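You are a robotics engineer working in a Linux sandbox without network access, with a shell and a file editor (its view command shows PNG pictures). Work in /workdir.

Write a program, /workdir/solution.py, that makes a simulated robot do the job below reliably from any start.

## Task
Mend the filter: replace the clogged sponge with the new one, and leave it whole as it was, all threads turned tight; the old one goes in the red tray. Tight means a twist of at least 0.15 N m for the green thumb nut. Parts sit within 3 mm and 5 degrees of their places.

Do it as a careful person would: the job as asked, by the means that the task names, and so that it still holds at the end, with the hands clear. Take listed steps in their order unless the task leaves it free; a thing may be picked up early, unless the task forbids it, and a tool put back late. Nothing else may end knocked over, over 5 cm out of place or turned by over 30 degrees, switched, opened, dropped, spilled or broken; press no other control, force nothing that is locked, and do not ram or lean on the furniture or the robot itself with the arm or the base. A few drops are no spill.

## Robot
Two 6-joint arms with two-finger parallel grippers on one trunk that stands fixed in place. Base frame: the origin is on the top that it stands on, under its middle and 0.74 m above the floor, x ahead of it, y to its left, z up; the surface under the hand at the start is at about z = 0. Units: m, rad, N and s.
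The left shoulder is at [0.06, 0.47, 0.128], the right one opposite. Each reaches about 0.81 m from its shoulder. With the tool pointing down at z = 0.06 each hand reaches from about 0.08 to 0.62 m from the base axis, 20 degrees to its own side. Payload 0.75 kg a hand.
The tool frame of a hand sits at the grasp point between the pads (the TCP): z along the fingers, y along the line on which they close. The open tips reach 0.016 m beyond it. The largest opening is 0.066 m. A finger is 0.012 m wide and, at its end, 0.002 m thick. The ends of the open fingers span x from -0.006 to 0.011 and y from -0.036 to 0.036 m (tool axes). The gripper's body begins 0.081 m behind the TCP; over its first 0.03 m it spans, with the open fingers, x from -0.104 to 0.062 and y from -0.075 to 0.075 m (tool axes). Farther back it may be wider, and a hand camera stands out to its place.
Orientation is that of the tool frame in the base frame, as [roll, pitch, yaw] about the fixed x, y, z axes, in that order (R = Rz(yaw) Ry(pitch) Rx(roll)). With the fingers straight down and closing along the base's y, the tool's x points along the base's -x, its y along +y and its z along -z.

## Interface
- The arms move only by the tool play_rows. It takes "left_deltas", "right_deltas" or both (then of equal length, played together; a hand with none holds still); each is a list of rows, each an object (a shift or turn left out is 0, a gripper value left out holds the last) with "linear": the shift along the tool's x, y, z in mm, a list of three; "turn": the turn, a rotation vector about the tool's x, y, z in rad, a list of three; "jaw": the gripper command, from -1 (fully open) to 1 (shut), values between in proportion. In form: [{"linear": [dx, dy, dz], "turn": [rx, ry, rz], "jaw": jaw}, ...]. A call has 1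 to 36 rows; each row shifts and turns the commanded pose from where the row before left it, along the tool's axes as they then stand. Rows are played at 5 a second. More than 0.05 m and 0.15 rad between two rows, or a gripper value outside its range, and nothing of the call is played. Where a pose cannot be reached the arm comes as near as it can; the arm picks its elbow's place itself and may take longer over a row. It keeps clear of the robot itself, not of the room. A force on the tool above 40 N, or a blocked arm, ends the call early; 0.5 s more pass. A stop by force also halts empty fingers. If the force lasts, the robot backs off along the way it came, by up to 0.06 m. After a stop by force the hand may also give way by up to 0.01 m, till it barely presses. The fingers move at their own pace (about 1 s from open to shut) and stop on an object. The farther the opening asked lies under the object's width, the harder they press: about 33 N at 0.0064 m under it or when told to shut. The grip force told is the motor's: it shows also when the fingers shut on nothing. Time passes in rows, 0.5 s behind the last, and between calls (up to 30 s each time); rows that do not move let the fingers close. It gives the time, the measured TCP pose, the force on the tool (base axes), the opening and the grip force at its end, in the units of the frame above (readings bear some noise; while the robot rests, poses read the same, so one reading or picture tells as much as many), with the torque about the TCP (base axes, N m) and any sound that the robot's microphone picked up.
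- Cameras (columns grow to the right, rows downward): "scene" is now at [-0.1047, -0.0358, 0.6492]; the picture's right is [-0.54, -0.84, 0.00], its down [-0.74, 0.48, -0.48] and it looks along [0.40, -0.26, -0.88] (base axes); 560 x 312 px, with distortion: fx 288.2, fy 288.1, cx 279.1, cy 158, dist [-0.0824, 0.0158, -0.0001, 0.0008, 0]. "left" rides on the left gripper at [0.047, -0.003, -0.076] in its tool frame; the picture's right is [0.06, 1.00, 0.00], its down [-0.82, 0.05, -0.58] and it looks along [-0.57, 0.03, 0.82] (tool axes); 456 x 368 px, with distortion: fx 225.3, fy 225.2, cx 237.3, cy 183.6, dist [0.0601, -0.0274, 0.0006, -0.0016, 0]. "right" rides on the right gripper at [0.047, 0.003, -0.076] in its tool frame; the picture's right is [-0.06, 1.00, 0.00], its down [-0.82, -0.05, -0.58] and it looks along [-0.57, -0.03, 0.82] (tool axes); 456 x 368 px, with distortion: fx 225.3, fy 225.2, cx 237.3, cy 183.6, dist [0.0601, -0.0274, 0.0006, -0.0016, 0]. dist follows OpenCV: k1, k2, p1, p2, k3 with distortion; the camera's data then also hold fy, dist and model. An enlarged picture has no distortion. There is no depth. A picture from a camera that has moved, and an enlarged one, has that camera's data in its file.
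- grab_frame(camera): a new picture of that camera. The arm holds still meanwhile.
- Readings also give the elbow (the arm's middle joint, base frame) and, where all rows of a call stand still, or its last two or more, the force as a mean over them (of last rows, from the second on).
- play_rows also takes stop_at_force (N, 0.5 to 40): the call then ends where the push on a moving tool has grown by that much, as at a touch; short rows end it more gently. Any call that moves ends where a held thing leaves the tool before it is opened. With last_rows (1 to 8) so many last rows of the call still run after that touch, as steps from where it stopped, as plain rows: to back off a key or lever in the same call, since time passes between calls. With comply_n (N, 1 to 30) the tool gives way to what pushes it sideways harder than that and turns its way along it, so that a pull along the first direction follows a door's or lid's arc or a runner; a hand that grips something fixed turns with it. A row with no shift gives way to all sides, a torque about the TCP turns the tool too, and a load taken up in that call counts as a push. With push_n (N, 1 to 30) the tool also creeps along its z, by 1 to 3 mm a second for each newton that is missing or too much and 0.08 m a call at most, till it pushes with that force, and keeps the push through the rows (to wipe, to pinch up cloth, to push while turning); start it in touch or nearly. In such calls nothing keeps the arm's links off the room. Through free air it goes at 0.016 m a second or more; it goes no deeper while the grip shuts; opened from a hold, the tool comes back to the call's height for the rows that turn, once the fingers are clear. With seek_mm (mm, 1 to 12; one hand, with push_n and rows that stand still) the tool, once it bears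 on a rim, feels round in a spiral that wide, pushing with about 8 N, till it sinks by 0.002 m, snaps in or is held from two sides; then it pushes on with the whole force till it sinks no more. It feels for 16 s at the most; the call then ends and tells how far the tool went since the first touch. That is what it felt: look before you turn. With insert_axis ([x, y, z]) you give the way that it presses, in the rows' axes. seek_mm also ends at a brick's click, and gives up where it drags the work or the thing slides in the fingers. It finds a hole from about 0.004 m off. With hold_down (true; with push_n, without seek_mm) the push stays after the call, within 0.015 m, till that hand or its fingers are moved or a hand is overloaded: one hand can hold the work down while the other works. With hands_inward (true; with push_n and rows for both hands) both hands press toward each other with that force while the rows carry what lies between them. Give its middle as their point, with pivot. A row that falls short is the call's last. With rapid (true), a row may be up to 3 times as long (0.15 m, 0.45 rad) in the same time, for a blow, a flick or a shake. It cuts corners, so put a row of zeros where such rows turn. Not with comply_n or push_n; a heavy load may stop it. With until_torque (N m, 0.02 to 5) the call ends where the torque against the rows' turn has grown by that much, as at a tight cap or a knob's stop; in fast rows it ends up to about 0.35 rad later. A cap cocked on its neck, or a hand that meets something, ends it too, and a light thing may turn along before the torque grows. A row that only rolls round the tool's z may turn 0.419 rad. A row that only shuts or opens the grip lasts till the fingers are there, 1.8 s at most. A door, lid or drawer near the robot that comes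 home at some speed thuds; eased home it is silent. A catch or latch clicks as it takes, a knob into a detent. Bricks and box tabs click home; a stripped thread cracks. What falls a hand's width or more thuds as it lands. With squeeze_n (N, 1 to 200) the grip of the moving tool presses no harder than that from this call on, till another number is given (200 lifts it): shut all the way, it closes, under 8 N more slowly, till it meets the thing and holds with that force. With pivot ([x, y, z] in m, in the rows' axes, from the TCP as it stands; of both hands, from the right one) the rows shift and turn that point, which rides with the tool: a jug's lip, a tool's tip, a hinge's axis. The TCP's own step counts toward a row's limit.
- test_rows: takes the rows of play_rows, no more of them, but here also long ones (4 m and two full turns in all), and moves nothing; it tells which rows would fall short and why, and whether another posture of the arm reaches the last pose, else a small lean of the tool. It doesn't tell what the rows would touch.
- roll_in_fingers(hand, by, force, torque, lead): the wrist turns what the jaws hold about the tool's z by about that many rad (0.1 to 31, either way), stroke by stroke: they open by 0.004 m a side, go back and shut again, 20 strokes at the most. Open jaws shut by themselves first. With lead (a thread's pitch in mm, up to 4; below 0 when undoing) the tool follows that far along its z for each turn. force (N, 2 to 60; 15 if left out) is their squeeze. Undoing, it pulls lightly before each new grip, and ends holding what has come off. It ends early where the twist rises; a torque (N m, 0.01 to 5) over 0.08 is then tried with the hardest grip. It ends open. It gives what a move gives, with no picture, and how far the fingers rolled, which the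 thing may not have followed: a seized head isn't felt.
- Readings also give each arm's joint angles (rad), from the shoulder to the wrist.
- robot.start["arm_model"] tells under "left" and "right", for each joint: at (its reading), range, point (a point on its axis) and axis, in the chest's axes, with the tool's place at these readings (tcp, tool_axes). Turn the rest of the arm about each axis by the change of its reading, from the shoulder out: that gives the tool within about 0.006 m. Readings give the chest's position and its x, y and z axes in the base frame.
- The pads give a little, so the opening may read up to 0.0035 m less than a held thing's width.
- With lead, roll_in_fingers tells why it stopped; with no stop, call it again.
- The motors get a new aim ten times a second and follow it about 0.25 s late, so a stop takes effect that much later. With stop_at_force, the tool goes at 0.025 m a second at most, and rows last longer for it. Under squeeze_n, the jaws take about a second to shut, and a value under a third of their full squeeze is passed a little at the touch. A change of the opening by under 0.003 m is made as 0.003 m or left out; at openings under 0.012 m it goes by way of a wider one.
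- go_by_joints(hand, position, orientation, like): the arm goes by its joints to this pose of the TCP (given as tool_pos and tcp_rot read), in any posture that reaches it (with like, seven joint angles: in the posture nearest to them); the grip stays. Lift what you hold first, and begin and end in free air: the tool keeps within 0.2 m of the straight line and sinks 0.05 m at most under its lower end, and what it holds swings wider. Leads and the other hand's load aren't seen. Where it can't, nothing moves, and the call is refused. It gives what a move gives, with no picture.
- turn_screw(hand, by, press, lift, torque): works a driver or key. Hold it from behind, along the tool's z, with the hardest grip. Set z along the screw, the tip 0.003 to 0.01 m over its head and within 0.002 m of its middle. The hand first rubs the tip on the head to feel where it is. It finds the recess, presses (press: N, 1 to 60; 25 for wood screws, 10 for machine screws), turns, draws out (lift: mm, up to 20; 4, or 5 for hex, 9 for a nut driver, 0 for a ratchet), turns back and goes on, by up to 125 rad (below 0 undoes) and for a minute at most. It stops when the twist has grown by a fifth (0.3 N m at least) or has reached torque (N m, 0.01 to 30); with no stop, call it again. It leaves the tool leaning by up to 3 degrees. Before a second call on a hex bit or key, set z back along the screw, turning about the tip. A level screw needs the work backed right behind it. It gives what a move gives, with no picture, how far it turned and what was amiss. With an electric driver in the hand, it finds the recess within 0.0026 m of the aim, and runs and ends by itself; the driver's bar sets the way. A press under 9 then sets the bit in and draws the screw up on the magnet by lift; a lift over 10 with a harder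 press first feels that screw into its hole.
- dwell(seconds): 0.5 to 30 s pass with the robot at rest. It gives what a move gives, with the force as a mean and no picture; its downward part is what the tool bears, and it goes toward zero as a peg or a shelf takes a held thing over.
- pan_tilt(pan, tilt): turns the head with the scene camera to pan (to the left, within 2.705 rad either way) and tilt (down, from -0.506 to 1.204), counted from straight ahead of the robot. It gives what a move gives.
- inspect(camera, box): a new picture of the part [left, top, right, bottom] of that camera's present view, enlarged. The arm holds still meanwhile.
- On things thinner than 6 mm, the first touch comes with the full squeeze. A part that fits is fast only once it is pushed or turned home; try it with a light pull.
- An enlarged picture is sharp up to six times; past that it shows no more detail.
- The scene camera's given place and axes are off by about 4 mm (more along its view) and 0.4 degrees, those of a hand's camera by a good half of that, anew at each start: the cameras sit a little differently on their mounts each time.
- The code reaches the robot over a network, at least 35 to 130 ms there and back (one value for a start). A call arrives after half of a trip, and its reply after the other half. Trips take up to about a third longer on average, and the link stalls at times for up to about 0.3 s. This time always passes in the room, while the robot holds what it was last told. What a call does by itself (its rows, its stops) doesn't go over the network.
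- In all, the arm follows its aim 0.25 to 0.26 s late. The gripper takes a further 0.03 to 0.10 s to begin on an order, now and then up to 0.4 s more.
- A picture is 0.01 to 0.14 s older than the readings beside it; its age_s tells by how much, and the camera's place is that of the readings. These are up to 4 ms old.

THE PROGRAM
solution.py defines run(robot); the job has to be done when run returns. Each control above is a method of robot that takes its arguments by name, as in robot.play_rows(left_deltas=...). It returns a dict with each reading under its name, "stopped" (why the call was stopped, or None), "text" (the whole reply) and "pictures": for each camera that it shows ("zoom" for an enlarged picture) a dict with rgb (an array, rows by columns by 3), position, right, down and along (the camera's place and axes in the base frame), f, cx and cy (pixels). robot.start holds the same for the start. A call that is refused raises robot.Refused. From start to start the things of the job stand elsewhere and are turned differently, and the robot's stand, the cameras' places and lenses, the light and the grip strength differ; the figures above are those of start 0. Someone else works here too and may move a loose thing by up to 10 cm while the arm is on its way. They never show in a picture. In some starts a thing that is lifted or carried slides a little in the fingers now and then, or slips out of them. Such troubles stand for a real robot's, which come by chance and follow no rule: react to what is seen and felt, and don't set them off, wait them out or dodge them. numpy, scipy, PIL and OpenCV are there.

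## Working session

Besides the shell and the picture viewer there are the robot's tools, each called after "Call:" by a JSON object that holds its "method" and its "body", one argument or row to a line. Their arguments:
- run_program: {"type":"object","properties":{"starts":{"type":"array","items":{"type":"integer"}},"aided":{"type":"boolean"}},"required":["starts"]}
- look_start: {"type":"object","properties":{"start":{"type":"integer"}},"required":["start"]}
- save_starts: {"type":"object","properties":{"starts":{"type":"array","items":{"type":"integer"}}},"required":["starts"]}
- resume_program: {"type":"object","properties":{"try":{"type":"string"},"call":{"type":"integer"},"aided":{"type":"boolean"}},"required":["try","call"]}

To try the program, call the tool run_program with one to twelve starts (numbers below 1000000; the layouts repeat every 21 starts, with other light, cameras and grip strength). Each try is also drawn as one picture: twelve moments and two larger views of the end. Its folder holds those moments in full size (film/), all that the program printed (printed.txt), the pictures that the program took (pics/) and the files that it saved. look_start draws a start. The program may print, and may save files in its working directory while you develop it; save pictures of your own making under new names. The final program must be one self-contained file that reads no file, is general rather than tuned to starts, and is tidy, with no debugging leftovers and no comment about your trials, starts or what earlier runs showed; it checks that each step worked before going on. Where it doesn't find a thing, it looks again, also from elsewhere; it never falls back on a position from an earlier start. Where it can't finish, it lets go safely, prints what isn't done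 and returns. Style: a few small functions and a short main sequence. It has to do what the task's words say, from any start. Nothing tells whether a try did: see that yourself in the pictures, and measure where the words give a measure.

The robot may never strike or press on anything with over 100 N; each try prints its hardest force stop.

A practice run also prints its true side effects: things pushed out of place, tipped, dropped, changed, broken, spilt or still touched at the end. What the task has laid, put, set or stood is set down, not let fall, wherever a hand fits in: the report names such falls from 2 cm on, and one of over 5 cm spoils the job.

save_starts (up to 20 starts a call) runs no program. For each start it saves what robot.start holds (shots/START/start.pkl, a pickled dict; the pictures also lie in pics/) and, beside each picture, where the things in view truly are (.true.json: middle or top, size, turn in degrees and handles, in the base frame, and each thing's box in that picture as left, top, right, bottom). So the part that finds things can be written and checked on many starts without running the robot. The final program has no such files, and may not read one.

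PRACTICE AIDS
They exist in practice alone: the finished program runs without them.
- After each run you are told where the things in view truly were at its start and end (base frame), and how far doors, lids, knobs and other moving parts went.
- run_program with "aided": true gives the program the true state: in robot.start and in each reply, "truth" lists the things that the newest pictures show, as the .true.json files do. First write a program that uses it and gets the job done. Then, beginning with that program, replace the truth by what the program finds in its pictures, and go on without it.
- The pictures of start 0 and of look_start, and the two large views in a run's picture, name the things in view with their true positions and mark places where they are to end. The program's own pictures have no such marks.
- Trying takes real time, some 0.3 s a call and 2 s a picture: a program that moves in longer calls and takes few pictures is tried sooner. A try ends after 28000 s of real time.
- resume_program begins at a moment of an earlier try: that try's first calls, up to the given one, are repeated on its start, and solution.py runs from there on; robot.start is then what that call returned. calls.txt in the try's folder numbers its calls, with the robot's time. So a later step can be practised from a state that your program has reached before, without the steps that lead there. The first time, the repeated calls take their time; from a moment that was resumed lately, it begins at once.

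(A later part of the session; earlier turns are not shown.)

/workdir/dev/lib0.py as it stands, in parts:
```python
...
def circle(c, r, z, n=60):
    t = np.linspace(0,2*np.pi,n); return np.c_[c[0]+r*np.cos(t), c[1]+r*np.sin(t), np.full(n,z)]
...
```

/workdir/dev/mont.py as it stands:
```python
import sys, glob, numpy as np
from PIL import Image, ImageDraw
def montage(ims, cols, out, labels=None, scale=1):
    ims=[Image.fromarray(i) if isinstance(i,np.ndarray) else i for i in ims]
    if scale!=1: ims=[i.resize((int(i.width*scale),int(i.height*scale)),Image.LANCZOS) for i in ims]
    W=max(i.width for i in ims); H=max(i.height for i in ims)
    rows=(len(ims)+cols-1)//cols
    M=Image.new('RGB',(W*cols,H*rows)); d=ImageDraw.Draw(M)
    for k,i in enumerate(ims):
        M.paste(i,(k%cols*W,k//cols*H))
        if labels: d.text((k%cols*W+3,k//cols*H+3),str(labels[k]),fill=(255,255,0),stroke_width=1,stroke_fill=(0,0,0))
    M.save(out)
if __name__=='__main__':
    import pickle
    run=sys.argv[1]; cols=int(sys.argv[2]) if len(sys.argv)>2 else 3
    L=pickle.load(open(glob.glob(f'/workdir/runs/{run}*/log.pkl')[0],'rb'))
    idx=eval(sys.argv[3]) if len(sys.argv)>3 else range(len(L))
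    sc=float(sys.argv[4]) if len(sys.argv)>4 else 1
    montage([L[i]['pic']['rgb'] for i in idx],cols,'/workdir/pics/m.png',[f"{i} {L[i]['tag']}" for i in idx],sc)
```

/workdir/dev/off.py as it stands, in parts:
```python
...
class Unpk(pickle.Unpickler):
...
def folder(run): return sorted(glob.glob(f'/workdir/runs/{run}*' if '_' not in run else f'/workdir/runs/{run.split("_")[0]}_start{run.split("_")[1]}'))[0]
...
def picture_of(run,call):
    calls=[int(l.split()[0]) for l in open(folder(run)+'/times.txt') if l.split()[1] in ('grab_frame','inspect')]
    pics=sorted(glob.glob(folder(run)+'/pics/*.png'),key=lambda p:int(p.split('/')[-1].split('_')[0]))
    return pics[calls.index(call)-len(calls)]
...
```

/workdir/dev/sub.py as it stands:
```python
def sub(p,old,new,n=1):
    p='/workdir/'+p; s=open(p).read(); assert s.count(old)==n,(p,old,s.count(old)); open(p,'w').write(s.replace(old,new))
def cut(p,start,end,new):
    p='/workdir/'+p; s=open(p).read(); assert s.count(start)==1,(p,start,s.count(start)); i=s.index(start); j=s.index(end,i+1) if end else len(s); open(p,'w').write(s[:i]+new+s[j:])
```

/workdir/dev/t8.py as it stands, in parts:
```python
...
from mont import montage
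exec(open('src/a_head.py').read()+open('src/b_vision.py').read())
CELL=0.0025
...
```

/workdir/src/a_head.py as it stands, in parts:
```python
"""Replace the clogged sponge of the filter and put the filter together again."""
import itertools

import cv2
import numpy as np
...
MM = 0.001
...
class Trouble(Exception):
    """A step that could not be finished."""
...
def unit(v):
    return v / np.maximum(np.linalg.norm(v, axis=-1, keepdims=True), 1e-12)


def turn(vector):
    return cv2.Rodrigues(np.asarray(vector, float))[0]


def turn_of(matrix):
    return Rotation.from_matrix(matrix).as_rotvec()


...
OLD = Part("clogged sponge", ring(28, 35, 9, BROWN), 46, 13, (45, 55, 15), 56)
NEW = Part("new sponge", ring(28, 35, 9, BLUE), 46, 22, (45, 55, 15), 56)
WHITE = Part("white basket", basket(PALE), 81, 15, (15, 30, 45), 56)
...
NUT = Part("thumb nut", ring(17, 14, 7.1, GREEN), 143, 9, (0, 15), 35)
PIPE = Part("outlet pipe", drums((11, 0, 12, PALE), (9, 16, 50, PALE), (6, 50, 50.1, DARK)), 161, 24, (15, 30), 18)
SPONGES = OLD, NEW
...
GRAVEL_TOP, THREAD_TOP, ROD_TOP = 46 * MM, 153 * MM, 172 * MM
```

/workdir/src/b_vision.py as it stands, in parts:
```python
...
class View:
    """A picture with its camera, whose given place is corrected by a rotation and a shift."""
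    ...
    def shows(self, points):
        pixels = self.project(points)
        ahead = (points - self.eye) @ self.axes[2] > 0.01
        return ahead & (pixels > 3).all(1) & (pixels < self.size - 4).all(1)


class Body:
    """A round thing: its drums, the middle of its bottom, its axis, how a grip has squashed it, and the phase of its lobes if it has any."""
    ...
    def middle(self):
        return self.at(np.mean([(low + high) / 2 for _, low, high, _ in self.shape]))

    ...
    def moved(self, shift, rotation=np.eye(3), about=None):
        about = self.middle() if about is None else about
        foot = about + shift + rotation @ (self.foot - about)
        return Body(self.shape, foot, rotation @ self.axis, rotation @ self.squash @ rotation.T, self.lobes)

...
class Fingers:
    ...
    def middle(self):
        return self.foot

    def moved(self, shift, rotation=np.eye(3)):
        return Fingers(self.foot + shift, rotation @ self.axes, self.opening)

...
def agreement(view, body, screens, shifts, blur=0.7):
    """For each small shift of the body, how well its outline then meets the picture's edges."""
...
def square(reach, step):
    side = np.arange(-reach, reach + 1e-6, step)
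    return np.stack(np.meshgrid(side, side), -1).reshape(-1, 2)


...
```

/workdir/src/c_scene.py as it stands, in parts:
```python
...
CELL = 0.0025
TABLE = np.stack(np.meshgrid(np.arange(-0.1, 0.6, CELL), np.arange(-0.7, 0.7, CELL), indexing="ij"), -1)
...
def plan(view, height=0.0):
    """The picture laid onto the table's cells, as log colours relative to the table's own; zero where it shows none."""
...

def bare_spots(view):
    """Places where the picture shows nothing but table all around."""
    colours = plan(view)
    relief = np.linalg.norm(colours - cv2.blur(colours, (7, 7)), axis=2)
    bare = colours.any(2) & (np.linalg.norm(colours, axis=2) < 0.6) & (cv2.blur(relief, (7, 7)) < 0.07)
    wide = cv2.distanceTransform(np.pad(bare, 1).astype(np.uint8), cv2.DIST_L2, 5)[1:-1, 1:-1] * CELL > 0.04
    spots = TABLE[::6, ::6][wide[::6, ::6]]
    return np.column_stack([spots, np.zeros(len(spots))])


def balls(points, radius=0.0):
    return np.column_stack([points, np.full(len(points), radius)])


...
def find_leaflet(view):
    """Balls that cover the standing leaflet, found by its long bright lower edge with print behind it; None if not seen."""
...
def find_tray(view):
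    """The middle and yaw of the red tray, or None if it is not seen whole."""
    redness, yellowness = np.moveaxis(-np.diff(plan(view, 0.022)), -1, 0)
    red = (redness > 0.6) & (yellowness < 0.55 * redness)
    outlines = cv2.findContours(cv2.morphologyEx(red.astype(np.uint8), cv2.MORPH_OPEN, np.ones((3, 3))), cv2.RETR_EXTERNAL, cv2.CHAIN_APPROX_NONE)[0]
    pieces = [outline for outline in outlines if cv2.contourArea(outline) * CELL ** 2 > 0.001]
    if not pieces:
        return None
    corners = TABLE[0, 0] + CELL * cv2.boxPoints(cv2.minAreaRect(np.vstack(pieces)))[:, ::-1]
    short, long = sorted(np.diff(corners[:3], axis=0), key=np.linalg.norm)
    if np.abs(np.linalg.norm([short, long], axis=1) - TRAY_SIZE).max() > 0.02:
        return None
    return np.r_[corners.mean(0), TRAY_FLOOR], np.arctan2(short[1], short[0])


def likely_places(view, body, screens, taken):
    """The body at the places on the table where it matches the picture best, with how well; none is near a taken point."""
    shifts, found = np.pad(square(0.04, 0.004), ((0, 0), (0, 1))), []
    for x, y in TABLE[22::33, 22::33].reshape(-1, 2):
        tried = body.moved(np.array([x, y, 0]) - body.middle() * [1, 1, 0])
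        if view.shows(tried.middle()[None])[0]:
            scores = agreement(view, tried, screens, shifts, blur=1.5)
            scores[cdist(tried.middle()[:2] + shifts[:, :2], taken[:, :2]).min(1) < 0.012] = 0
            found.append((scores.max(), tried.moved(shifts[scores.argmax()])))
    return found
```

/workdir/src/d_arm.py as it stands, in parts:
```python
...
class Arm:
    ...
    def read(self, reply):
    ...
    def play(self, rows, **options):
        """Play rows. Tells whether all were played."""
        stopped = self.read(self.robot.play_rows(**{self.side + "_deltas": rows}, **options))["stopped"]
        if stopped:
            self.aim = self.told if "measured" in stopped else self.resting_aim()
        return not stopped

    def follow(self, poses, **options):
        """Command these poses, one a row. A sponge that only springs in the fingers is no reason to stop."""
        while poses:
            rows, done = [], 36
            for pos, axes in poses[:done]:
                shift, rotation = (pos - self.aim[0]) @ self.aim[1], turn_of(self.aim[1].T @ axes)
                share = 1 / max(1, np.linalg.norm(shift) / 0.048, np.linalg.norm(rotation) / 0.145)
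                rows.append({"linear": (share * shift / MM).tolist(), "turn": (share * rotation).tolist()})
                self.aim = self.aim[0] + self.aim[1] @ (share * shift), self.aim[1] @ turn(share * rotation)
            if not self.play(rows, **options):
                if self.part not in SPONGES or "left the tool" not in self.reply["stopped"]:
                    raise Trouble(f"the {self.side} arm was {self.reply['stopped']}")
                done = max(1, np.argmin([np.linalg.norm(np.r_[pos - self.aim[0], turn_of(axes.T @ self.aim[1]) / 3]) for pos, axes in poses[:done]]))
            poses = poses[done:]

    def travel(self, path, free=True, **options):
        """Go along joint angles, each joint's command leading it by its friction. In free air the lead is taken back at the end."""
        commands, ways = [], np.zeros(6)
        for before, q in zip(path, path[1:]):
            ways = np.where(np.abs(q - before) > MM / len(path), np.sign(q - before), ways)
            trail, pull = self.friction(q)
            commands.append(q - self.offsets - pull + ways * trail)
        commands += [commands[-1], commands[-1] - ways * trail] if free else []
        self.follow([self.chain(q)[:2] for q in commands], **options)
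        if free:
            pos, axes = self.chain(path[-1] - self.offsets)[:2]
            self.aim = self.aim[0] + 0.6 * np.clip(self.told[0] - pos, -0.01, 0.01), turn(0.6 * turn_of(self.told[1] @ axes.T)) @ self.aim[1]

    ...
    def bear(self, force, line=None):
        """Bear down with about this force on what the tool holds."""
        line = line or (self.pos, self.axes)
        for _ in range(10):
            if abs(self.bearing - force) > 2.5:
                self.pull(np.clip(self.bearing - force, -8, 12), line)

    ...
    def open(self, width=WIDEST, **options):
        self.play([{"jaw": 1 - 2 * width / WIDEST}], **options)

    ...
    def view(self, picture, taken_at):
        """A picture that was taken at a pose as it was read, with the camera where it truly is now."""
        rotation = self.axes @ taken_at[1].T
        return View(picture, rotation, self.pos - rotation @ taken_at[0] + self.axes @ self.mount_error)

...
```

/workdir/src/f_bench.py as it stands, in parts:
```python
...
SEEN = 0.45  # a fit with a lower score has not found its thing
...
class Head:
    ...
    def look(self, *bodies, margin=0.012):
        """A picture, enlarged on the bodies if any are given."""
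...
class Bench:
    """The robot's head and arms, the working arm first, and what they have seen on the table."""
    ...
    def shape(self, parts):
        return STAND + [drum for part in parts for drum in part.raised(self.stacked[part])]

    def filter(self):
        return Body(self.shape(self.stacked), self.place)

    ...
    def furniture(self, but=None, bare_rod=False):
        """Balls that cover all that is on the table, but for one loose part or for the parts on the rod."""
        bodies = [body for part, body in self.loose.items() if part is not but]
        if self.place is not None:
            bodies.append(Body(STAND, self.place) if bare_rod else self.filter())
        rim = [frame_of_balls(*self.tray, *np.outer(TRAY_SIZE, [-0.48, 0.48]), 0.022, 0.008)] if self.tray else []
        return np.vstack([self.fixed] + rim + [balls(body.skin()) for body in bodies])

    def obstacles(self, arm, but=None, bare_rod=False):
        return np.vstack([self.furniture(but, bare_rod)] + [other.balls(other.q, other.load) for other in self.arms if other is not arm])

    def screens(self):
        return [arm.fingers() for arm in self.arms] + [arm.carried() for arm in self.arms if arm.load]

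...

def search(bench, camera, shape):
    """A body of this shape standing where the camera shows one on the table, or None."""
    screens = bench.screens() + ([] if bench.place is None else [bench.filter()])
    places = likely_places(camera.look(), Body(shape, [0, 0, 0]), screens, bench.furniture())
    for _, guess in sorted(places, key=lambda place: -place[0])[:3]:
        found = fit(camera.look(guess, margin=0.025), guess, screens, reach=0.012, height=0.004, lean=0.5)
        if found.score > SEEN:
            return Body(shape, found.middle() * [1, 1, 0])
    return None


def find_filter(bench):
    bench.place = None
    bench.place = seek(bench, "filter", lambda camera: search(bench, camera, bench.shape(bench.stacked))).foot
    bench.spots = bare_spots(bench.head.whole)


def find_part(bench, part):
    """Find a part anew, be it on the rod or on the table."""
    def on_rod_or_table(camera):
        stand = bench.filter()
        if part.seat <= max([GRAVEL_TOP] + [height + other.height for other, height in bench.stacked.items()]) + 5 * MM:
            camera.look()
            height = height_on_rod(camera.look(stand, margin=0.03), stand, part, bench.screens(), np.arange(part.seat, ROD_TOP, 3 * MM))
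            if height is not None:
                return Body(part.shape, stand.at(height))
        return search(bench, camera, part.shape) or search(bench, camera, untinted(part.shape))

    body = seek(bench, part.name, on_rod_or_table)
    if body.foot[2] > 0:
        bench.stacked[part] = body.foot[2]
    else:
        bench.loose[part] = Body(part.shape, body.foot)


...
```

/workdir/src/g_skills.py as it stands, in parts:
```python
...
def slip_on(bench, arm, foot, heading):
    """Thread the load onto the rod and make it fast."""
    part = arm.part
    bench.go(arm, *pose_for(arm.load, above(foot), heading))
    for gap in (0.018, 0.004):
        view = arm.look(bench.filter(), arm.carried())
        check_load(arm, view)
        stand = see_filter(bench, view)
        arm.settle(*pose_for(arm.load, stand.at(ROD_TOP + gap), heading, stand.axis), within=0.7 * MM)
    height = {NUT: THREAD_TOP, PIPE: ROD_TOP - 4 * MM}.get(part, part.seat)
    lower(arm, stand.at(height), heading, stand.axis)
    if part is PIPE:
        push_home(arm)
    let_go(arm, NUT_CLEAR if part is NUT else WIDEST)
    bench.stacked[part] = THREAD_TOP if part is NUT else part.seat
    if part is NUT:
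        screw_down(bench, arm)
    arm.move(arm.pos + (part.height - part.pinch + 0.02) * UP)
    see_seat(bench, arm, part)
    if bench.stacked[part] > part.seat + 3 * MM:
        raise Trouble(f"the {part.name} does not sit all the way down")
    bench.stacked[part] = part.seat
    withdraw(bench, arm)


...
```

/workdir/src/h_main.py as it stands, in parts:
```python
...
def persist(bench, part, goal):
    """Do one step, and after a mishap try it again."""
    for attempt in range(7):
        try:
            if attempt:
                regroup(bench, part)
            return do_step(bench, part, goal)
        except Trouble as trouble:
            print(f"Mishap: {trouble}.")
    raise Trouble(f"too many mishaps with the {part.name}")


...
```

```bash
cd /workdir; cat > /tmp/e.py <<'EOF'
exec(open('/workdir/dev/sub.py').read())
c='src/c_scene.py'
cut(c,'def bare_spots(','def balls(','''def bare_cells(view):
    """Which cells the picture shows as plain table."""
    colours = plan(view)
    relief = np.linalg.norm(colours - cv2.blur(colours, (7, 7)), axis=2)
    return (colours.any(2) & (np.linalg.norm(colours, axis=2) < 0.6) & (cv2.blur(relief, (7, 7)) < 0.07)).astype(np.uint8)


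def bare_spots(view):
    """Places where the picture shows nothing but table all around."""
    wide = cv2.distanceTransform(np.pad(bare_cells(view), 1), cv2.DIST_L2, 5)[1:-1, 1:-1] * CELL > 0.04
    spots = TABLE[::6, ::6][wide[::6, ::6]]
    return np.column_stack([spots, np.zeros(len(spots))])


''')
cut(c,'def likely_places(',None,'''def open_table(view, taken, height):
    """The cells inside the table's outline where the picture, laid on at this height, shows none of the taken balls."""
    bare = cv2.morphologyEx(bare_cells(view), cv2.MORPH_OPEN, np.ones((9, 9)))
    pieces = [piece for piece in cv2.findContours(bare, cv2.RETR_EXTERNAL, cv2.CHAIN_APPROX_NONE)[0] if cv2.contourArea(piece) * CELL ** 2 > 0.01]
    cells = cv2.fillConvexPoly(0 * bare, cv2.convexHull(np.vstack(pieces)), 1) if pieces else 0 * bare
    for *point, radius in taken[taken[:, 2] < view.eye[2] - 0.1]:
        scale = (view.eye[2] - height) / (view.eye[2] - point[2])
        shadow = (view.eye + scale * (point - view.eye))[:2] - TABLE[0, 0]
        cv2.circle(cells, np.round(shadow[::-1] / CELL).astype(int).tolist(), int((radius + 0.014) * scale / CELL), 0, -1)
    return cells


def likely_places(view, body, screens, taken):
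    """The body at the places on the open table where it matches the picture, the best first."""
    cells = open_table(view, taken, min(body.middle()[2], 0.02))
    steps, found = square(16, 1).astype(int)[::2], []
    for cell in itertools.product(*[range(16, size - 16, 31) for size in cells.shape]):
        shifts = np.pad(steps[cells[tuple((cell + steps).T)] > 0] * CELL, ((0, 0), (0, 1)))
        if len(shifts):
            tried = body.moved(np.r_[TABLE[cell] - body.middle()[:2], 0])
            scores = agreement(view, tried, screens, shifts, blur=1.5)
            found.append(tried.moved(shifts[scores.argmax()]))
            found[-1].score = scores.max()
    found.sort(key=lambda place: -place.score)
    return [place for k, place in enumerate(found) if all(np.linalg.norm(place.foot - better.foot) > 0.02 for better in found[:k])]
''')
EOF
python3 /tmp/e.py; cat > dev/t17.py <<'EOF'
exec(open('/workdir/dev/off.py').read())
import re
def whole_view(run,call):
    p=picture_of(run,call); j=json.load(open(p[:-3]+'json')); j['rgb']=cv2.imread(p)[...,::-1]; return View(j)
ims=[]
for n in (1,2,4,5,6,8,9,14):
    run=f'031_{n}'; T=open(folder(run)+'/trace.txt').read()
    c6=int(re.search(r'(\d+) ==== STEP 6',T)[1]); k,bench=Unpk(open(folder(run)+f'/state{c6}.pkl','rb')).load()
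    v=whole_view(run,c6); out=[]
    for part in list(bench.loose):
        t=time.time(); pl=likely_places(v,Body(part.shape,[0,0,0]),bench.screens()+[bench.filter()],bench.furniture(part))
        d=[np.linalg.norm((p.foot-bench.loose[part].foot)[:2]) for p in pl]; r=next((i for i,x in enumerate(d) if x<.02),-1)
        out.append(f"{part.name.split()[0]}:{r} {pl[r].score:.2f}/{pl[r==0].score:.2f}")
    print(n,*out,f'{time.time()-t:.1f}s')
    cells=open_table(v,bench.furniture(WHITE),.013); im=np.clip(128+110*plan(v,.013),0,255); im[cells==0]*=.45; ims.append(im[::-1,::-1].astype(np.uint8))
montage(ims,3,'/workdir/pics/m.png',None,.9)
EOF
python3 dev/t17.py
```

```text
1 new:0 0.76/0.28 outlet:2 0.49/0.59 thumb:0 0.73/0.33 cover:0 0.85/0.51 orange:0 0.70/0.39 white:6 0.40/0.48 clogged:1 0.37/0.45 0.5s
2 new:1 0.78/0.80 outlet:11 0.46/0.65 thumb:0 0.75/0.42 cover:0 0.84/0.59 orange:0 0.69/0.38 white:5 0.46/0.84 clogged:4 0.35/0.43 0.5s
4 new:0 0.77/0.34 outlet:1 0.53/0.56 thumb:0 0.72/0.43 cover:0 0.87/0.63 orange:0 0.69/0.41 white:7 0.42/0.50 clogged:-1 0.02/0.44 0.6s
5 new:0 0.78/0.29 outlet:5 0.49/0.58 thumb:0 0.76/0.37 cover:0 0.77/0.64 orange:0 0.70/0.42 white:2 0.50/0.55 clogged:-1 0.03/0.46 0.5s
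6 new:0 0.77/0.31 outlet:5 0.51/0.66 thumb:0 0.74/0.39 cover:0 0.84/0.58 orange:0 0.70/0.39 white:9 0.39/0.52 clogged:-1 0.02/0.47 0.6s
8 new:0 0.80/0.33 outlet:3 0.53/0.64 thumb:0 0.78/0.46 cover:0 0.81/0.66 orange:0 0.71/0.45 white:15 0.37/0.58 clogged:-1 0.03/0.50 0.6s
9 new:0 0.80/0.31 outlet:2 0.54/0.60 thumb:0 0.78/0.35 cover:0 0.85/0.59 orange:0 0.71/0.42 white:1 0.50/0.51 clogged:-1 0.02/0.46 0.5s
14 new:0 0.78/0.44 outlet:4 0.50/0.56 thumb:0 0.76/0.36 cover:0 0.87/0.60 orange:0 0.72/0.40 white:3 0.45/0.49 clogged:3 0.33/0.50 0.6s
```

View /workdir/pics/m.png

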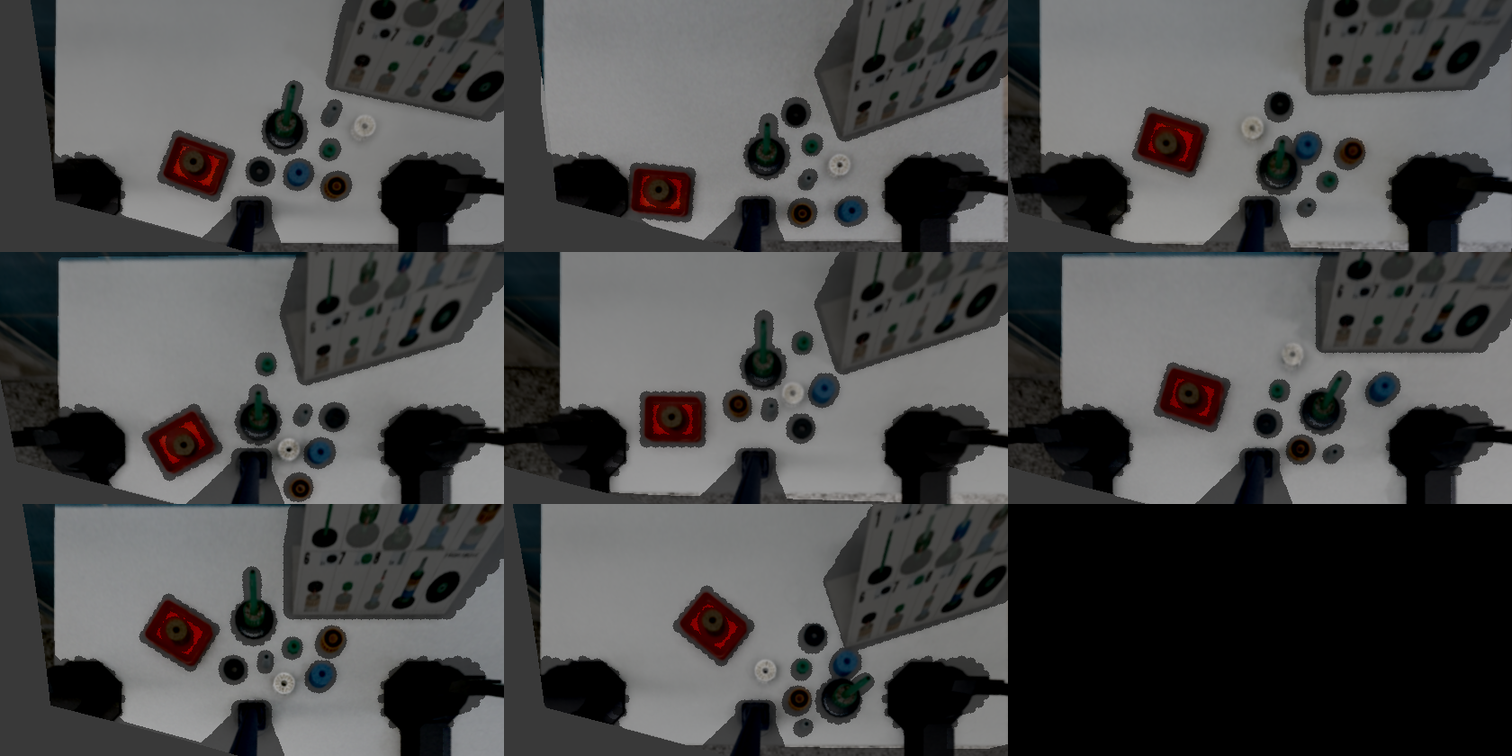

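```bash
cd /workdir; cat > /tmp/e.py <<'EOF'
exec(open('/workdir/dev/sub.py').read())
c='src/c_scene.py'
cut(c,'def open_table(',None,'''def covered_cells(view, taken, height):
    """Which cells the taken balls cover in the picture when it is laid on at this height."""
    cells = np.zeros(TABLE.shape[:2], np.uint8)
    for *point, radius in taken[taken[:, 2] < view.eye[2] - 0.1]:
        scale = (view.eye[2] - height) / (view.eye[2] - point[2])
        shadow = (view.eye + scale * (point - view.eye))[:2] - TABLE[0, 0]
        cv2.circle(cells, np.round(shadow[::-1] / CELL).astype(int).tolist(), int((radius * scale + 0.014) / CELL), 1, -1)
    return cells


def likely_places(view, body, screens, taken):
    """The body at the places where it matches the picture, is not taken for a known thing and has table round it; the best first."""
    free = 1.0 - covered_cells(view, taken, min(body.middle()[2], 0.02))
    around = np.abs(np.linalg.norm(square(36, 1), axis=1).reshape(73, 73) - (body.shape[0][0] + 0.024) / CELL) < 3
    clutter = cv2.filter2D(free * (1 - bare_cells(view)), -1, around / around.sum())
    odds = free * plan(view).any(2) * np.clip(1.1 - 1.6 * clutter, 0, 1)
    steps, found = square(16, 1).astype(int)[::2], []
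    for cell in itertools.product(*[range(16, size - 16, 31) for size in odds.shape]):
        tried, shifts = body.moved(np.r_[TABLE[cell] - body.middle()[:2], 0]), np.pad(steps * CELL, ((0, 0), (0, 1)))
        scores = agreement(view, tried, screens, shifts, blur=1.5) * odds[tuple((cell + steps).T)]
        found.append(tried.moved(shifts[scores.argmax()]))
        found[-1].score = scores.max()
    found.sort(key=lambda place: -place.score)
    return [place for k, place in enumerate(found) if all(np.linalg.norm(place.foot - better.foot) > 0.02 for better in found[:k])]
''')
sub('dev/t17.py',"bench.furniture(part))","bench.obstacles(None,part))")
sub('dev/t17.py',"    cells=open_table(v,bench.furniture(WHITE),.013); im=np.clip(128+110*plan(v,.013),0,255); im[cells==0]*=.45; ims.append(im[::-1,::-1].astype(np.uint8))\nmontage(ims,3,'/workdir/pics/m.png',None,.9)\n","")
sub('dev/t17.py','''/{pl[r==0].score:.2f}")''','''/{pl[r==0].score:.2f}"+(str(np.round(pl[r==0].foot[:2]*100).astype(int)) if part in (WHITE,PIPE) else ''))''')
EOF
python3 /tmp/e.py; python3 dev/t17.py
```

```text
1 new:0 0.76/0.24 outlet:6 0.45/0.59[ 22 -13] thumb:0 0.73/0.37 cover:0 0.85/0.52 orange:0 0.70/0.36 white:6 0.40/0.44[12 21] clogged:-1 0.00/0.26 0.8s
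2 new:0 0.78/0.28 outlet:8 0.46/0.67[ 5 49] thumb:0 0.75/0.52 cover:0 0.83/0.59 orange:0 0.69/0.37 white:4 0.46/0.53[14 -6] clogged:-1 0.00/0.37 0.8s
4 new:0 0.77/0.26 outlet:1 0.53/0.54[  8 -65] thumb:0 0.72/0.40 cover:0 0.87/0.64 orange:0 0.68/0.37 white:6 0.42/0.47[  8 -64] clogged:-1 0.00/0.28 0.9s
5 new:0 0.78/0.27 outlet:5 0.49/0.57[12 -6] thumb:0 0.76/0.37 cover:0 0.77/0.64 orange:0 0.65/0.42 white:4 0.45/0.52[  9 -65] clogged:-1 0.00/0.28 0.9s
6 new:0 0.77/0.31 outlet:5 0.49/0.65[27 -6] thumb:0 0.74/0.39 cover:0 0.84/0.58 orange:0 0.70/0.36 white:7 0.39/0.52[  8 -65] clogged:-1 0.00/0.28 0.9s
8 new:0 0.76/0.32 outlet:2 0.53/0.64[  8 -64] thumb:0 0.78/0.42 cover:0 0.81/0.66 orange:0 0.71/0.40 white:12 0.37/0.58[  9 -65] clogged:-1 0.00/0.27 0.9s
9 new:0 0.80/0.31 outlet:2 0.52/0.57[  8 -64] thumb:0 0.78/0.35 cover:0 0.85/0.57 orange:0 0.64/0.35 white:0 0.50/0.46[25 14] clogged:-1 0.00/0.27 0.9s
14 new:0 0.74/0.30 outlet:2 0.50/0.56[  9 -21] thumb:0 0.76/0.36 cover:0 0.87/0.57 orange:0 0.72/0.34 white:1 0.45/0.46[ 10 -65] clogged:-1 0.00/0.26 0.9s
```

```bash
cd /workdir; cat > /tmp/e.py <<'EOF'
exec(open('/workdir/dev/sub.py').read())
c='src/c_scene.py'
cut(c,'def likely_places(',None,'''def likely_places(view, body, taken):
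    """The body at the places where it matches the picture, is no known thing and has table round it; the best first."""
    free = 1.0 - covered_cells(view, taken, min(body.middle()[2], 0.02))
    around = np.abs(np.linalg.norm(square(36, 1), axis=1).reshape(73, 73) - (body.shape[0][0] + 0.026) / CELL) < 3
    bare, either = [cv2.filter2D(cells, -1, around / around.sum()) for cells in (free * bare_cells(view), free)]
    odds = free * bare / (either + 0.1)
    steps, found = square(16, 1).astype(int)[::2], []
    for cell in itertools.product(*[range(16, size - 16, 31) for size in odds.shape]):
        tried, shifts = body.moved(np.r_[TABLE[cell] - body.middle()[:2], 0]), np.pad(steps * CELL, ((0, 0), (0, 1)))
        if view.shows(tried.middle()[None])[0]:
            scores = agreement(view, tried, [], shifts, blur=1.5) * odds[tuple((cell + steps).T)]
            found.append(tried.moved(shifts[scores.argmax()]))
            found[-1].score = scores.max()
    found.sort(key=lambda place: -place.score)
    return [place for k, place in enumerate(found) if all(np.linalg.norm(place.foot - better.foot) > 0.02 for better in found[:k])]
''')
sub('dev/t17.py',"bench.screens()+[bench.filter()],","")
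EOF
python3 /tmp/e.py; python3 dev/t17.py; ls shots; ls shots/0 shots/0/pics; python3 -c "
import json,glob; print(json.load(open(glob.glob('/workdir/shots/0/pics/*scene.true.json')[0]))[:2])" 2>&1 | cut -c1-500
```

```text
1 new:0 0.68/0.20 outlet:0 0.40/0.36[ 21 -13] thumb:0 0.66/0.23 cover:0 0.77/0.39 orange:0 0.63/0.26 white:0 0.36/0.32[20 -8] clogged:-1 -0.00/0.19 0.6s
2 new:0 0.70/0.21 outlet:0 0.40/0.39[16  1] thumb:0 0.68/0.23 cover:0 0.75/0.38 orange:0 0.62/0.26 white:0 0.41/0.34[12 -3] clogged:-1 0.00/0.22 0.6s
4 new:0 0.66/0.24 outlet:0 0.48/0.39[20 15] thumb:0 0.65/0.24 cover:0 0.77/0.43 orange:0 0.60/0.26 white:0 0.37/0.35[15 21] clogged:-1 0.00/0.23 0.7s
5 new:0 0.68/0.21 outlet:0 0.43/0.40[12  2] thumb:0 0.69/0.26 cover:0 0.70/0.42 orange:0 0.55/0.30 white:0 0.38/0.37[ 6 13] clogged:-1 0.00/0.23 0.7s
6 new:0 0.67/0.20 outlet:0 0.42/0.42[27  2] thumb:0 0.67/0.29 cover:0 0.76/0.42 orange:0 0.64/0.24 white:2 0.32/0.34[  8 -65] clogged:-1 0.00/0.23 0.7s
8 new:0 0.68/0.21 outlet:0 0.46/0.38[ 17 -11] thumb:0 0.71/0.29 cover:0 0.73/0.44 orange:0 0.63/0.28 white:3 0.33/0.36[14 15] clogged:-1 0.00/0.23 0.8s
9 new:0 0.69/0.20 outlet:0 0.46/0.35[24 -3] thumb:0 0.71/0.24 cover:0 0.78/0.39 orange:0 0.57/0.25 white:0 0.45/0.33[24 14] clogged:-1 -0.00/0.20 0.7s
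14 new:0 0.58/0.18 outlet:0 0.44/0.38[  9 -21] thumb:0 0.67/0.24 cover:0 0.77/0.40 orange:0 0.62/0.24 white:0 0.41/0.31[ 10 -65] clogged:-1 0.00/0.21 0.7s
0
1
10
11
12
13
14
15
16
17
18
19
2
3
4
5
6
7
8
9
shots/0:
pics
start.pkl

shots/0/pics:
000_left.json
000_left.png
000_left.true.json
000_right.json
000_right.png
000_right.true.json
000_scene.json
000_scene.png
000_scene.true.json
Traceback (most recent call last):
  File "<string>", line 2, in <module>
    import json,glob; print(json.load(open(glob.glob('/workdir/shots/0/pics/*scene.true.json')[0]))[:2])
                            ~~~~~~~~~~~~~~~~~~~~~~~~~~~~~~~~~~~~~~~~~~~~~~~~~~~~~~~~~~~~~~~~~~~~~~~^^^^
KeyError: slice(None, 2, None)
```

```bash
cd /workdir; cat > /tmp/e.py <<'EOF'
exec(open('/workdir/dev/sub.py').read())
c='src/c_scene.py'; f='src/f_bench.py'
sub(c,"    odds = free * bare / (either + 0.1)\n","    odds = free * cv2.blur(free, (20, 20)) * bare / (either + 0.1)\n")
cut(f,'def search(','def find_filter(','''def search(bench, camera, shape):
    """A body of this shape standing where the camera shows one on the table, or None."""
    screens = bench.screens() + ([] if bench.place is None else [bench.filter()])
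    places = likely_places(camera.look(), Body(shape, [0, 0, 0]), bench.obstacles())
    fits = [fit(camera.look(place, margin=0.025), place, screens, reach=0.012, height=0.004, lean=0.5)
            for place in places[:4] if place.score > 0.7 * places[0].score]
    fits = [seen for seen in fits if seen.score > SEEN + 0.05]
    return Body(shape, max(fits, key=lambda seen: seen.score).middle() * [1, 1, 0]) if fits else None


''')
sub(f,"def obstacles(self, arm, but=None","def obstacles(self, arm=None, but=None")
EOF
python3 /tmp/e.py; python3 dev/t17.py; cat > dev/t18.py <<'EOF'
exec(open('/workdir/dev/off.py').read())
class R: pass
for n in range(20):
    r=R(); r.start=pickle.load(open(f'/workdir/shots/{n}/start.pkl','rb')); b=Bench(r); v=View(r.start['pictures']['scene'])
    T=json.load(open(f'/workdir/shots/{n}/pics/000_scene.true.json')); T=next(x for x in T.values() if isinstance(x,list) and x and isinstance(x[0],dict))
    at=lambda s:next((np.array(t.get('centre',t.get('middle'))) for t in T if s in t['name']),None)
    l=find_leaflet(v)
    if l is not None: b.fixed=np.vstack([b.fixed,l])
    b.tray=find_tray(v); out=[]
    for name,shape in (('stand',b.shape(b.stacked)),('new',NEW.shape)):
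        if at(name) is None: out.append(name+' none'); continue
        pl=likely_places(v,Body(shape,[0,0,0]),b.obstacles())
        d=[np.linalg.norm((p.foot-at(name))[:2]) for p in pl]; k=next((i for i,x in enumerate(d) if x<.02),-1)
        out.append(f"{name}:{k} {pl[k].score:.2f}/{pl[k==0].score:.2f}"); b.place=at('stand')*[1,1,0]
    print(n,*out,end=' | ')
EOF
python3 dev/t18.py
```

```text
1 new:0 0.68/0.20 outlet:0 0.40/0.24[-10 -62] thumb:0 0.66/0.13 cover:0 0.77/0.27 orange:0 0.63/0.21 white:0 0.36/0.24[-10 -11] clogged:-1 -0.00/0.12 0.6s
2 new:0 0.70/0.15 outlet:0 0.40/0.37[ 24 -70] thumb:0 0.68/0.20 cover:0 0.75/0.25 orange:0 0.62/0.18 white:0 0.41/0.28[ 23 -70] clogged:-1 0.00/0.15 0.7s
4 new:0 0.66/0.24 outlet:0 0.48/0.35[ -8 -65] thumb:0 0.65/0.16 cover:0 0.77/0.32 orange:0 0.60/0.25 white:0 0.37/0.28[ -9 -20] clogged:-1 0.00/0.13 0.8s
5 new:0 0.68/0.21 outlet:0 0.43/0.23[-10 -39] thumb:0 0.69/0.13 cover:0 0.70/0.18 orange:0 0.55/0.25 white:0 0.38/0.19[-10 -39] clogged:-1 0.00/0.14 0.7s
6 new:0 0.67/0.14 outlet:0 0.41/0.35[ -8 -69] thumb:0 0.67/0.16 cover:0 0.76/0.33 orange:0 0.64/0.15 white:0 0.32/0.27[-10 -68] clogged:-1 0.00/0.15 0.6s
8 new:0 0.68/0.20 outlet:0 0.46/0.26[-10 -39] thumb:0 0.71/0.13 cover:0 0.73/0.18 orange:0 0.63/0.13 white:0 0.33/0.19[ -9 -39] clogged:-1 0.00/0.16 0.7s
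9 new:0 0.69/0.15 outlet:0 0.46/0.23[-10 -39] thumb:0 0.71/0.12 cover:0 0.78/0.20 orange:0 0.57/0.13 white:0 0.45/0.17[-10 -39] clogged:-1 -0.00/0.14 0.6s
14 new:0 0.58/0.14 outlet:0 0.43/0.25[ -8 -64] thumb:0 0.67/0.13 cover:0 0.77/0.27 orange:0 0.62/0.13 white:0 0.41/0.24[-10 -10] clogged:-1 0.00/0.13 0.6s
0 stand:0 0.45/0.16 new:0 0.62/0.12 | 1 stand:0 0.53/0.21 new:0 0.68/0.18 | 2 stand:0 0.53/0.22 new:0 0.69/0.17 | 3 stand:0 0.55/0.26 new:0 0.71/0.13 | 4 stand:0 0.45/0.22 new:0 0.49/0.15 | 5 stand:0 0.45/0.23 new:0 0.72/0.18 | 6 stand:0 0.55/0.24 new:0 0.69/0.18 | 7 stand:0 0.49/0.22 new:0 0.70/0.19 | 8 stand:0 0.53/0.24 new:0 0.68/0.21 | 9 stand:0 0.57/0.23 new:0 0.69/0.14 | 10 stand:0 0.45/0.21 new:-1 0.00/0.19 | 11 stand:0 0.46/0.22 new:0 0.58/0.18 | 12 stand:0 0.54/0.27 new:0 0.22/0.14 | 13 stand:0 0.54/0.21 new:0 0.69/0.13 | 14 stand:0 0.47/0.17 new:0 0.52/0.13 | 15 stand:0 0.50/0.21 new:0 0.65/0.17 | 16 stand:0 0.52/0.23 new:0 0.70/0.16 | 17 stand:0 0.55/0.22 new:0 0.67/0.28 | 18 stand:0 0.54/0.25 new:0 0.61/0.13 | 19 stand:0 0.55/0.22 new:0 0.61/0.13 | 
```

```bash
cd /workdir; python3 - <<'EOF'
import sys,json; sys.path.insert(0,'dev')
from mont import *
ims=[]
for n in (10,12):
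    T=json.load(open(f'/workdir/shots/{n}/pics/000_scene.true.json')); T=next(x for x in T.values() if isinstance(x,list) and x and isinstance(x[0],dict))
    for t in T:
        if any(k in t['name'] for k in ('stand','new','pipe','nut')): print(n,{k:v for k,v in t.items() if k in ('name','centre','tilt','yaw','box')})
    b=next(t for t in T if 'stand' in t['name'])['box']; cx,cy=(b[0]+b[2])//2,(b[1]+b[3])//2
    ims.append(Image.open(f'shots/{n}/pics/000_scene.png').convert('RGB').crop((cx-90,cy-70,cx+90,cy+70)))
montage(ims,2,'/workdir/pics/m.png',['10','12'],4)
EOF
```

```text
10 {'name': 'filter stand', 'centre': [0.065, -0.271, 0.086], 'yaw': -40.0, 'tilt': 0, 'box': [328, 180, 370, 231]}
10 {'name': 'new sponge', 'centre': [0.093, -0.282, 0.034], 'yaw': -77.0, 'tilt': 2, 'box': [338, 183, 350, 203]}
10 {'name': 'green thumb nut', 'centre': [0.065, -0.271, 0.152], 'yaw': -31.0, 'tilt': 1, 'box': [356, 178, 373, 195]}
10 {'name': 'outlet pipe', 'centre': [-0.051, -0.327, 0.01], 'yaw': -150.0, 'tilt': 93, 'box': [382, 233, 399, 255]}
12 {'name': 'filter stand', 'centre': [0.071, -0.149, 0.086], 'yaw': -5.0, 'tilt': 0, 'box': [302, 156, 347, 200]}
12 {'name': 'new sponge', 'centre': [0.161, -0.214, 0.018], 'yaw': -55.0, 'tilt': 0, 'box': [331, 125, 356, 149]}
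12 {'name': 'green thumb nut', 'centre': [0.071, -0.149, 0.15], 'yaw': -5.0, 'tilt': 0, 'box': [327, 146, 346, 164]}
12 {'name': 'outlet pipe', 'centre': [0.071, -0.149, 0.186], 'yaw': -5.0, 'tilt': 0, 'box': [332, 137, 349, 158]}
```

View /workdir/pics/m.png

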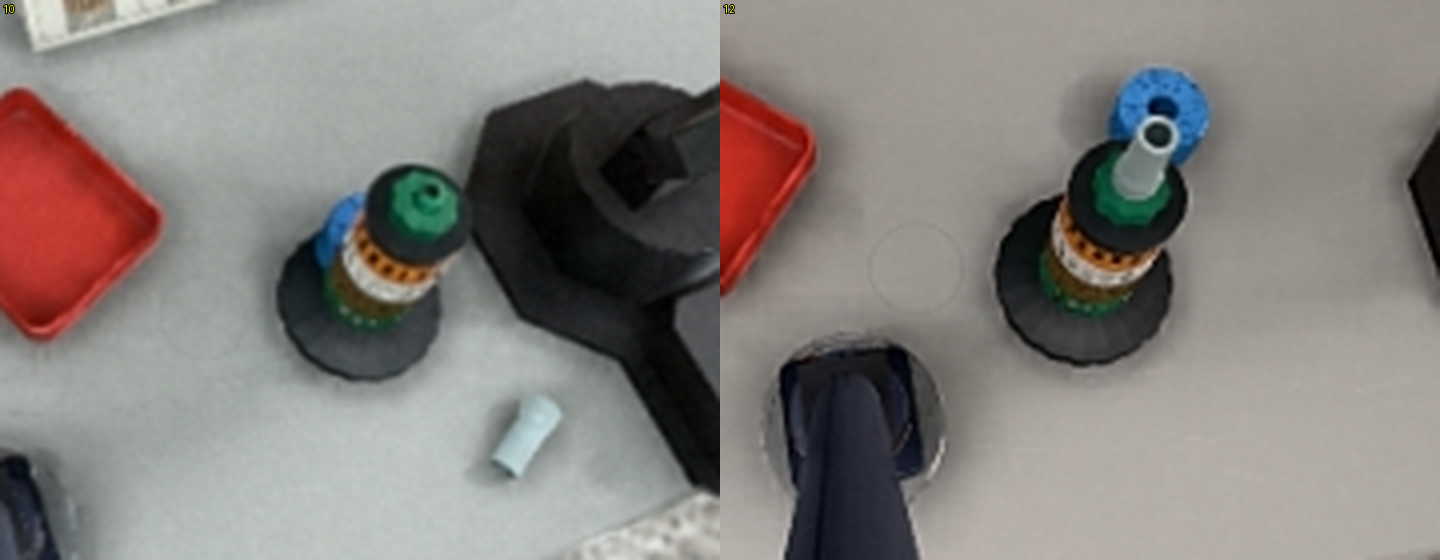

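```bash
cd /workdir; for d in runs/031_start*; do sed -n '/STEP 11/,$p' $d/trace.txt | grep -B1 height_on_rod | grep -oE "lean \[[^]]*\]" | tr '\n' ' '; echo; done
cat > /tmp/e.py <<'EOF'
exec(open('/workdir/dev/sub.py').read())
c='src/c_scene.py'; f='src/f_bench.py'; g='src/g_skills.py'; h='src/h_main.py'; d='src/d_arm.py'
sub(c,"odds = free * cv2.blur(free, (20, 20)) * bare","odds = cv2.blur(free, (20, 20)) * bare")
sub(c,"for cells in (free * bare_cells(view), free)]","for cells in (free * (bare_cells(view) | red_cells(view)), free)]")
sub(c,'''def bare_spots(''','''def red_cells(view):
    redness, yellowness = np.moveaxis(-np.diff(plan(view, 0.022)), -1, 0)
    return cv2.morphologyEx(((redness > 0.6) & (yellowness < 0.55 * redness)).astype(np.uint8), cv2.MORPH_OPEN, np.ones((3, 3)))


def bare_spots(''')
cut(c,"    redness, yellowness = np.moveaxis(-np.diff(plan(view, 0.022)), -1, 0)\n    red =","    pieces =","    outlines = cv2.findContours(red_cells(view), cv2.RETR_EXTERNAL, cv2.CHAIN_APPROX_NONE)[0]\n")
sub(f,"        bench.stacked[part] = body.foot[2]\n","        bench.stacked[part] = body.foot[2] if body.foot[2] > part.seat + 4 * MM or part is NUT else part.seat\n")
sub('src/a_head.py','46, 22, (45, 55, 15)','46, 25, (45, 55, 15)')
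sub(g,"{NUT: THREAD_TOP, PIPE: ROD_TOP - 4 * MM}","{NEW: NEW.seat - 0.009, NUT: THREAD_TOP, PIPE: ROD_TOP - 4 * MM}")
sub(h,"range(7)","range(10)")
cut(d,"    def follow(","    def travel(",'''    def follow(self, poses, **options):
        """Command these poses, one a row. A sponge that springs in the fingers, or one touch that is only the joints' friction, is no reason to stop."""
        touches = 0
        while poses:
            rows, aims, done = [], [self.aim], 36
            for pos, axes in poses[:done]:
                shift, rotation = (pos - self.aim[0]) @ self.aim[1], turn_of(self.aim[1].T @ axes)
                share = 1 / max(1, np.linalg.norm(shift) / 0.048, np.linalg.norm(rotation) / 0.145)
                rows.append({"linear": (share * shift / MM).tolist(), "turn": (share * rotation).tolist()})
                self.aim = self.aim[0] + self.aim[1] @ (share * shift), self.aim[1] @ turn(share * rotation)
                aims.append(self.aim)
            if not self.play(rows, **options):
                why = self.reply["stopped"]
                done = int(re.search(r"row (\\d+)|$", why)[1] or len(rows))
                if "row's line" in why:
                    (start, _), (end, axes) = aims[done - 1:done + 1]
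                    way, touches = unit(end - start), touches + 1
                    self.aim = start + way * (way @ (self.told[0] - start)), axes
                if not ("left the tool" in why and self.part in SPONGES or "row's line" in why and touches == 1 and self.bearing < 8):
                    raise Trouble(f"the {self.side} arm was {why}")
                done = min(done, len(poses) - 1) or 1
            poses = poses[done:]

''')
sub('src/a_head.py','import itertools\n','import itertools\nimport re\n')
EOF
python3 /tmp/e.py; python3 dev/t17.py; python3 dev/t18.py; grep -h ">>" runs/0[23]*_start*/trace.txt | grep -o "stopped.*" | sed -E 's/[0-9]+/N/g; s/(left|right) hand/H/' | cut -c1-170 | sort | uniq -c | sort -rn
```

```text
lean [-0.5 -0.2] lean [-0.5 -0.2] 
lean [-0.1  0.2] lean [-0.   0.2] 
lean [ 0. -0.] lean [0.1 0.2] 

lean [-0.7 -0.5] lean [-1.3 -3.2] lean [-0.8 -3. ] lean [-0.4  0.1] lean [-0.4  0.1] 
lean [ 0.2 -0.1] lean [ 0.2 -0.1] 
lean [ 0.1 -0.2] lean [ 0.  -0.2] 
lean [ 0.1 -0.1] lean [ 0.2 -0.1] 
1 new:0 0.68/0.20 outlet:0 0.40/0.24[-10 -62] thumb:0 0.66/0.13 cover:0 0.77/0.27 orange:0 0.63/0.21 white:0 0.36/0.24[-10 -11] clogged:0 0.29/0.12 0.5s
2 new:0 0.70/0.15 outlet:0 0.40/0.37[ 24 -70] thumb:0 0.68/0.20 cover:0 0.75/0.25 orange:0 0.62/0.18 white:0 0.41/0.28[ 23 -70] clogged:0 0.28/0.15 0.6s
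4 new:0 0.66/0.24 outlet:0 0.48/0.35[ -8 -65] thumb:0 0.65/0.16 cover:0 0.77/0.32 orange:0 0.60/0.25 white:0 0.37/0.28[ -9 -20] clogged:0 0.25/0.15 0.6s
5 new:0 0.68/0.21 outlet:0 0.43/0.23[-10 -39] thumb:0 0.69/0.13 cover:0 0.70/0.18 orange:0 0.55/0.25 white:0 0.38/0.19[-10 -39] clogged:0 0.24/0.14 0.6s
6 new:0 0.67/0.14 outlet:0 0.41/0.35[ -8 -69] thumb:0 0.67/0.16 cover:0 0.76/0.33 orange:0 0.64/0.15 white:0 0.32/0.27[-10 -68] clogged:0 0.28/0.15 0.6s
8 new:0 0.68/0.20 outlet:0 0.46/0.26[-10 -39] thumb:0 0.71/0.14 cover:0 0.73/0.19 orange:0 0.63/0.13 white:0 0.33/0.19[ -9 -39] clogged:0 0.26/0.16 0.6s
9 new:0 0.69/0.15 outlet:0 0.46/0.23[-10 -39] thumb:0 0.71/0.16 cover:0 0.78/0.20 orange:0 0.57/0.13 white:0 0.45/0.17[-10 -39] clogged:0 0.24/0.14 0.5s
14 new:0 0.58/0.14 outlet:0 0.43/0.25[ -8 -64] thumb:0 0.67/0.15 cover:0 0.77/0.27 orange:0 0.62/0.13 white:0 0.41/0.24[-10 -10] clogged:0 0.26/0.13 0.5s
0 stand:0 0.45/0.18 new:0 0.62/0.14 | 1 stand:0 0.53/0.21 new:0 0.68/0.18 | 2 stand:0 0.53/0.22 new:0 0.69/0.17 | 3 stand:0 0.55/0.26 new:0 0.71/0.14 | 4 stand:0 0.45/0.22 new:0 0.49/0.16 | 5 stand:0 0.45/0.23 new:0 0.72/0.18 | 6 stand:0 0.55/0.24 new:0 0.69/0.18 | 7 stand:0 0.49/0.22 new:0 0.70/0.19 | 8 stand:0 0.53/0.24 new:0 0.68/0.21 | 9 stand:0 0.57/0.23 new:0 0.69/0.16 | 10 stand:0 0.45/0.21 new:-1 0.00/0.19 | 11 stand:0 0.46/0.22 new:0 0.58/0.18 | 12 stand:0 0.54/0.27 new:0 0.26/0.19 | 13 stand:0 0.54/0.21 new:0 0.69/0.15 | 14 stand:0 0.47/0.18 new:0 0.52/0.16 | 15 stand:0 0.50/0.21 new:0 0.65/0.17 | 16 stand:0 0.52/0.23 new:0 0.70/0.16 | 17 stand:0 0.55/0.22 new:0 0.67/0.28 | 18 stand:0 0.54/0.25 new:0 0.61/0.16 | 19 stand:0 0.55/0.22 new:0 0.61/0.19 |      60 stopped in row N (H): the held thing left the tool; the commanded pose is now the measured one']
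     14 stopped in row N (H): the torque grew by the amount asked; the commanded pose is now the measured one']
      2 stopped in row N (H): the force on the tool passed its limit at N N (the readings are from after the stop); the commanded pose is now the me']
      1 stopped in row N (H): the force on the tool changed by as much as was asked; the commanded pose now lies on the row's line, as far along as t"]
```

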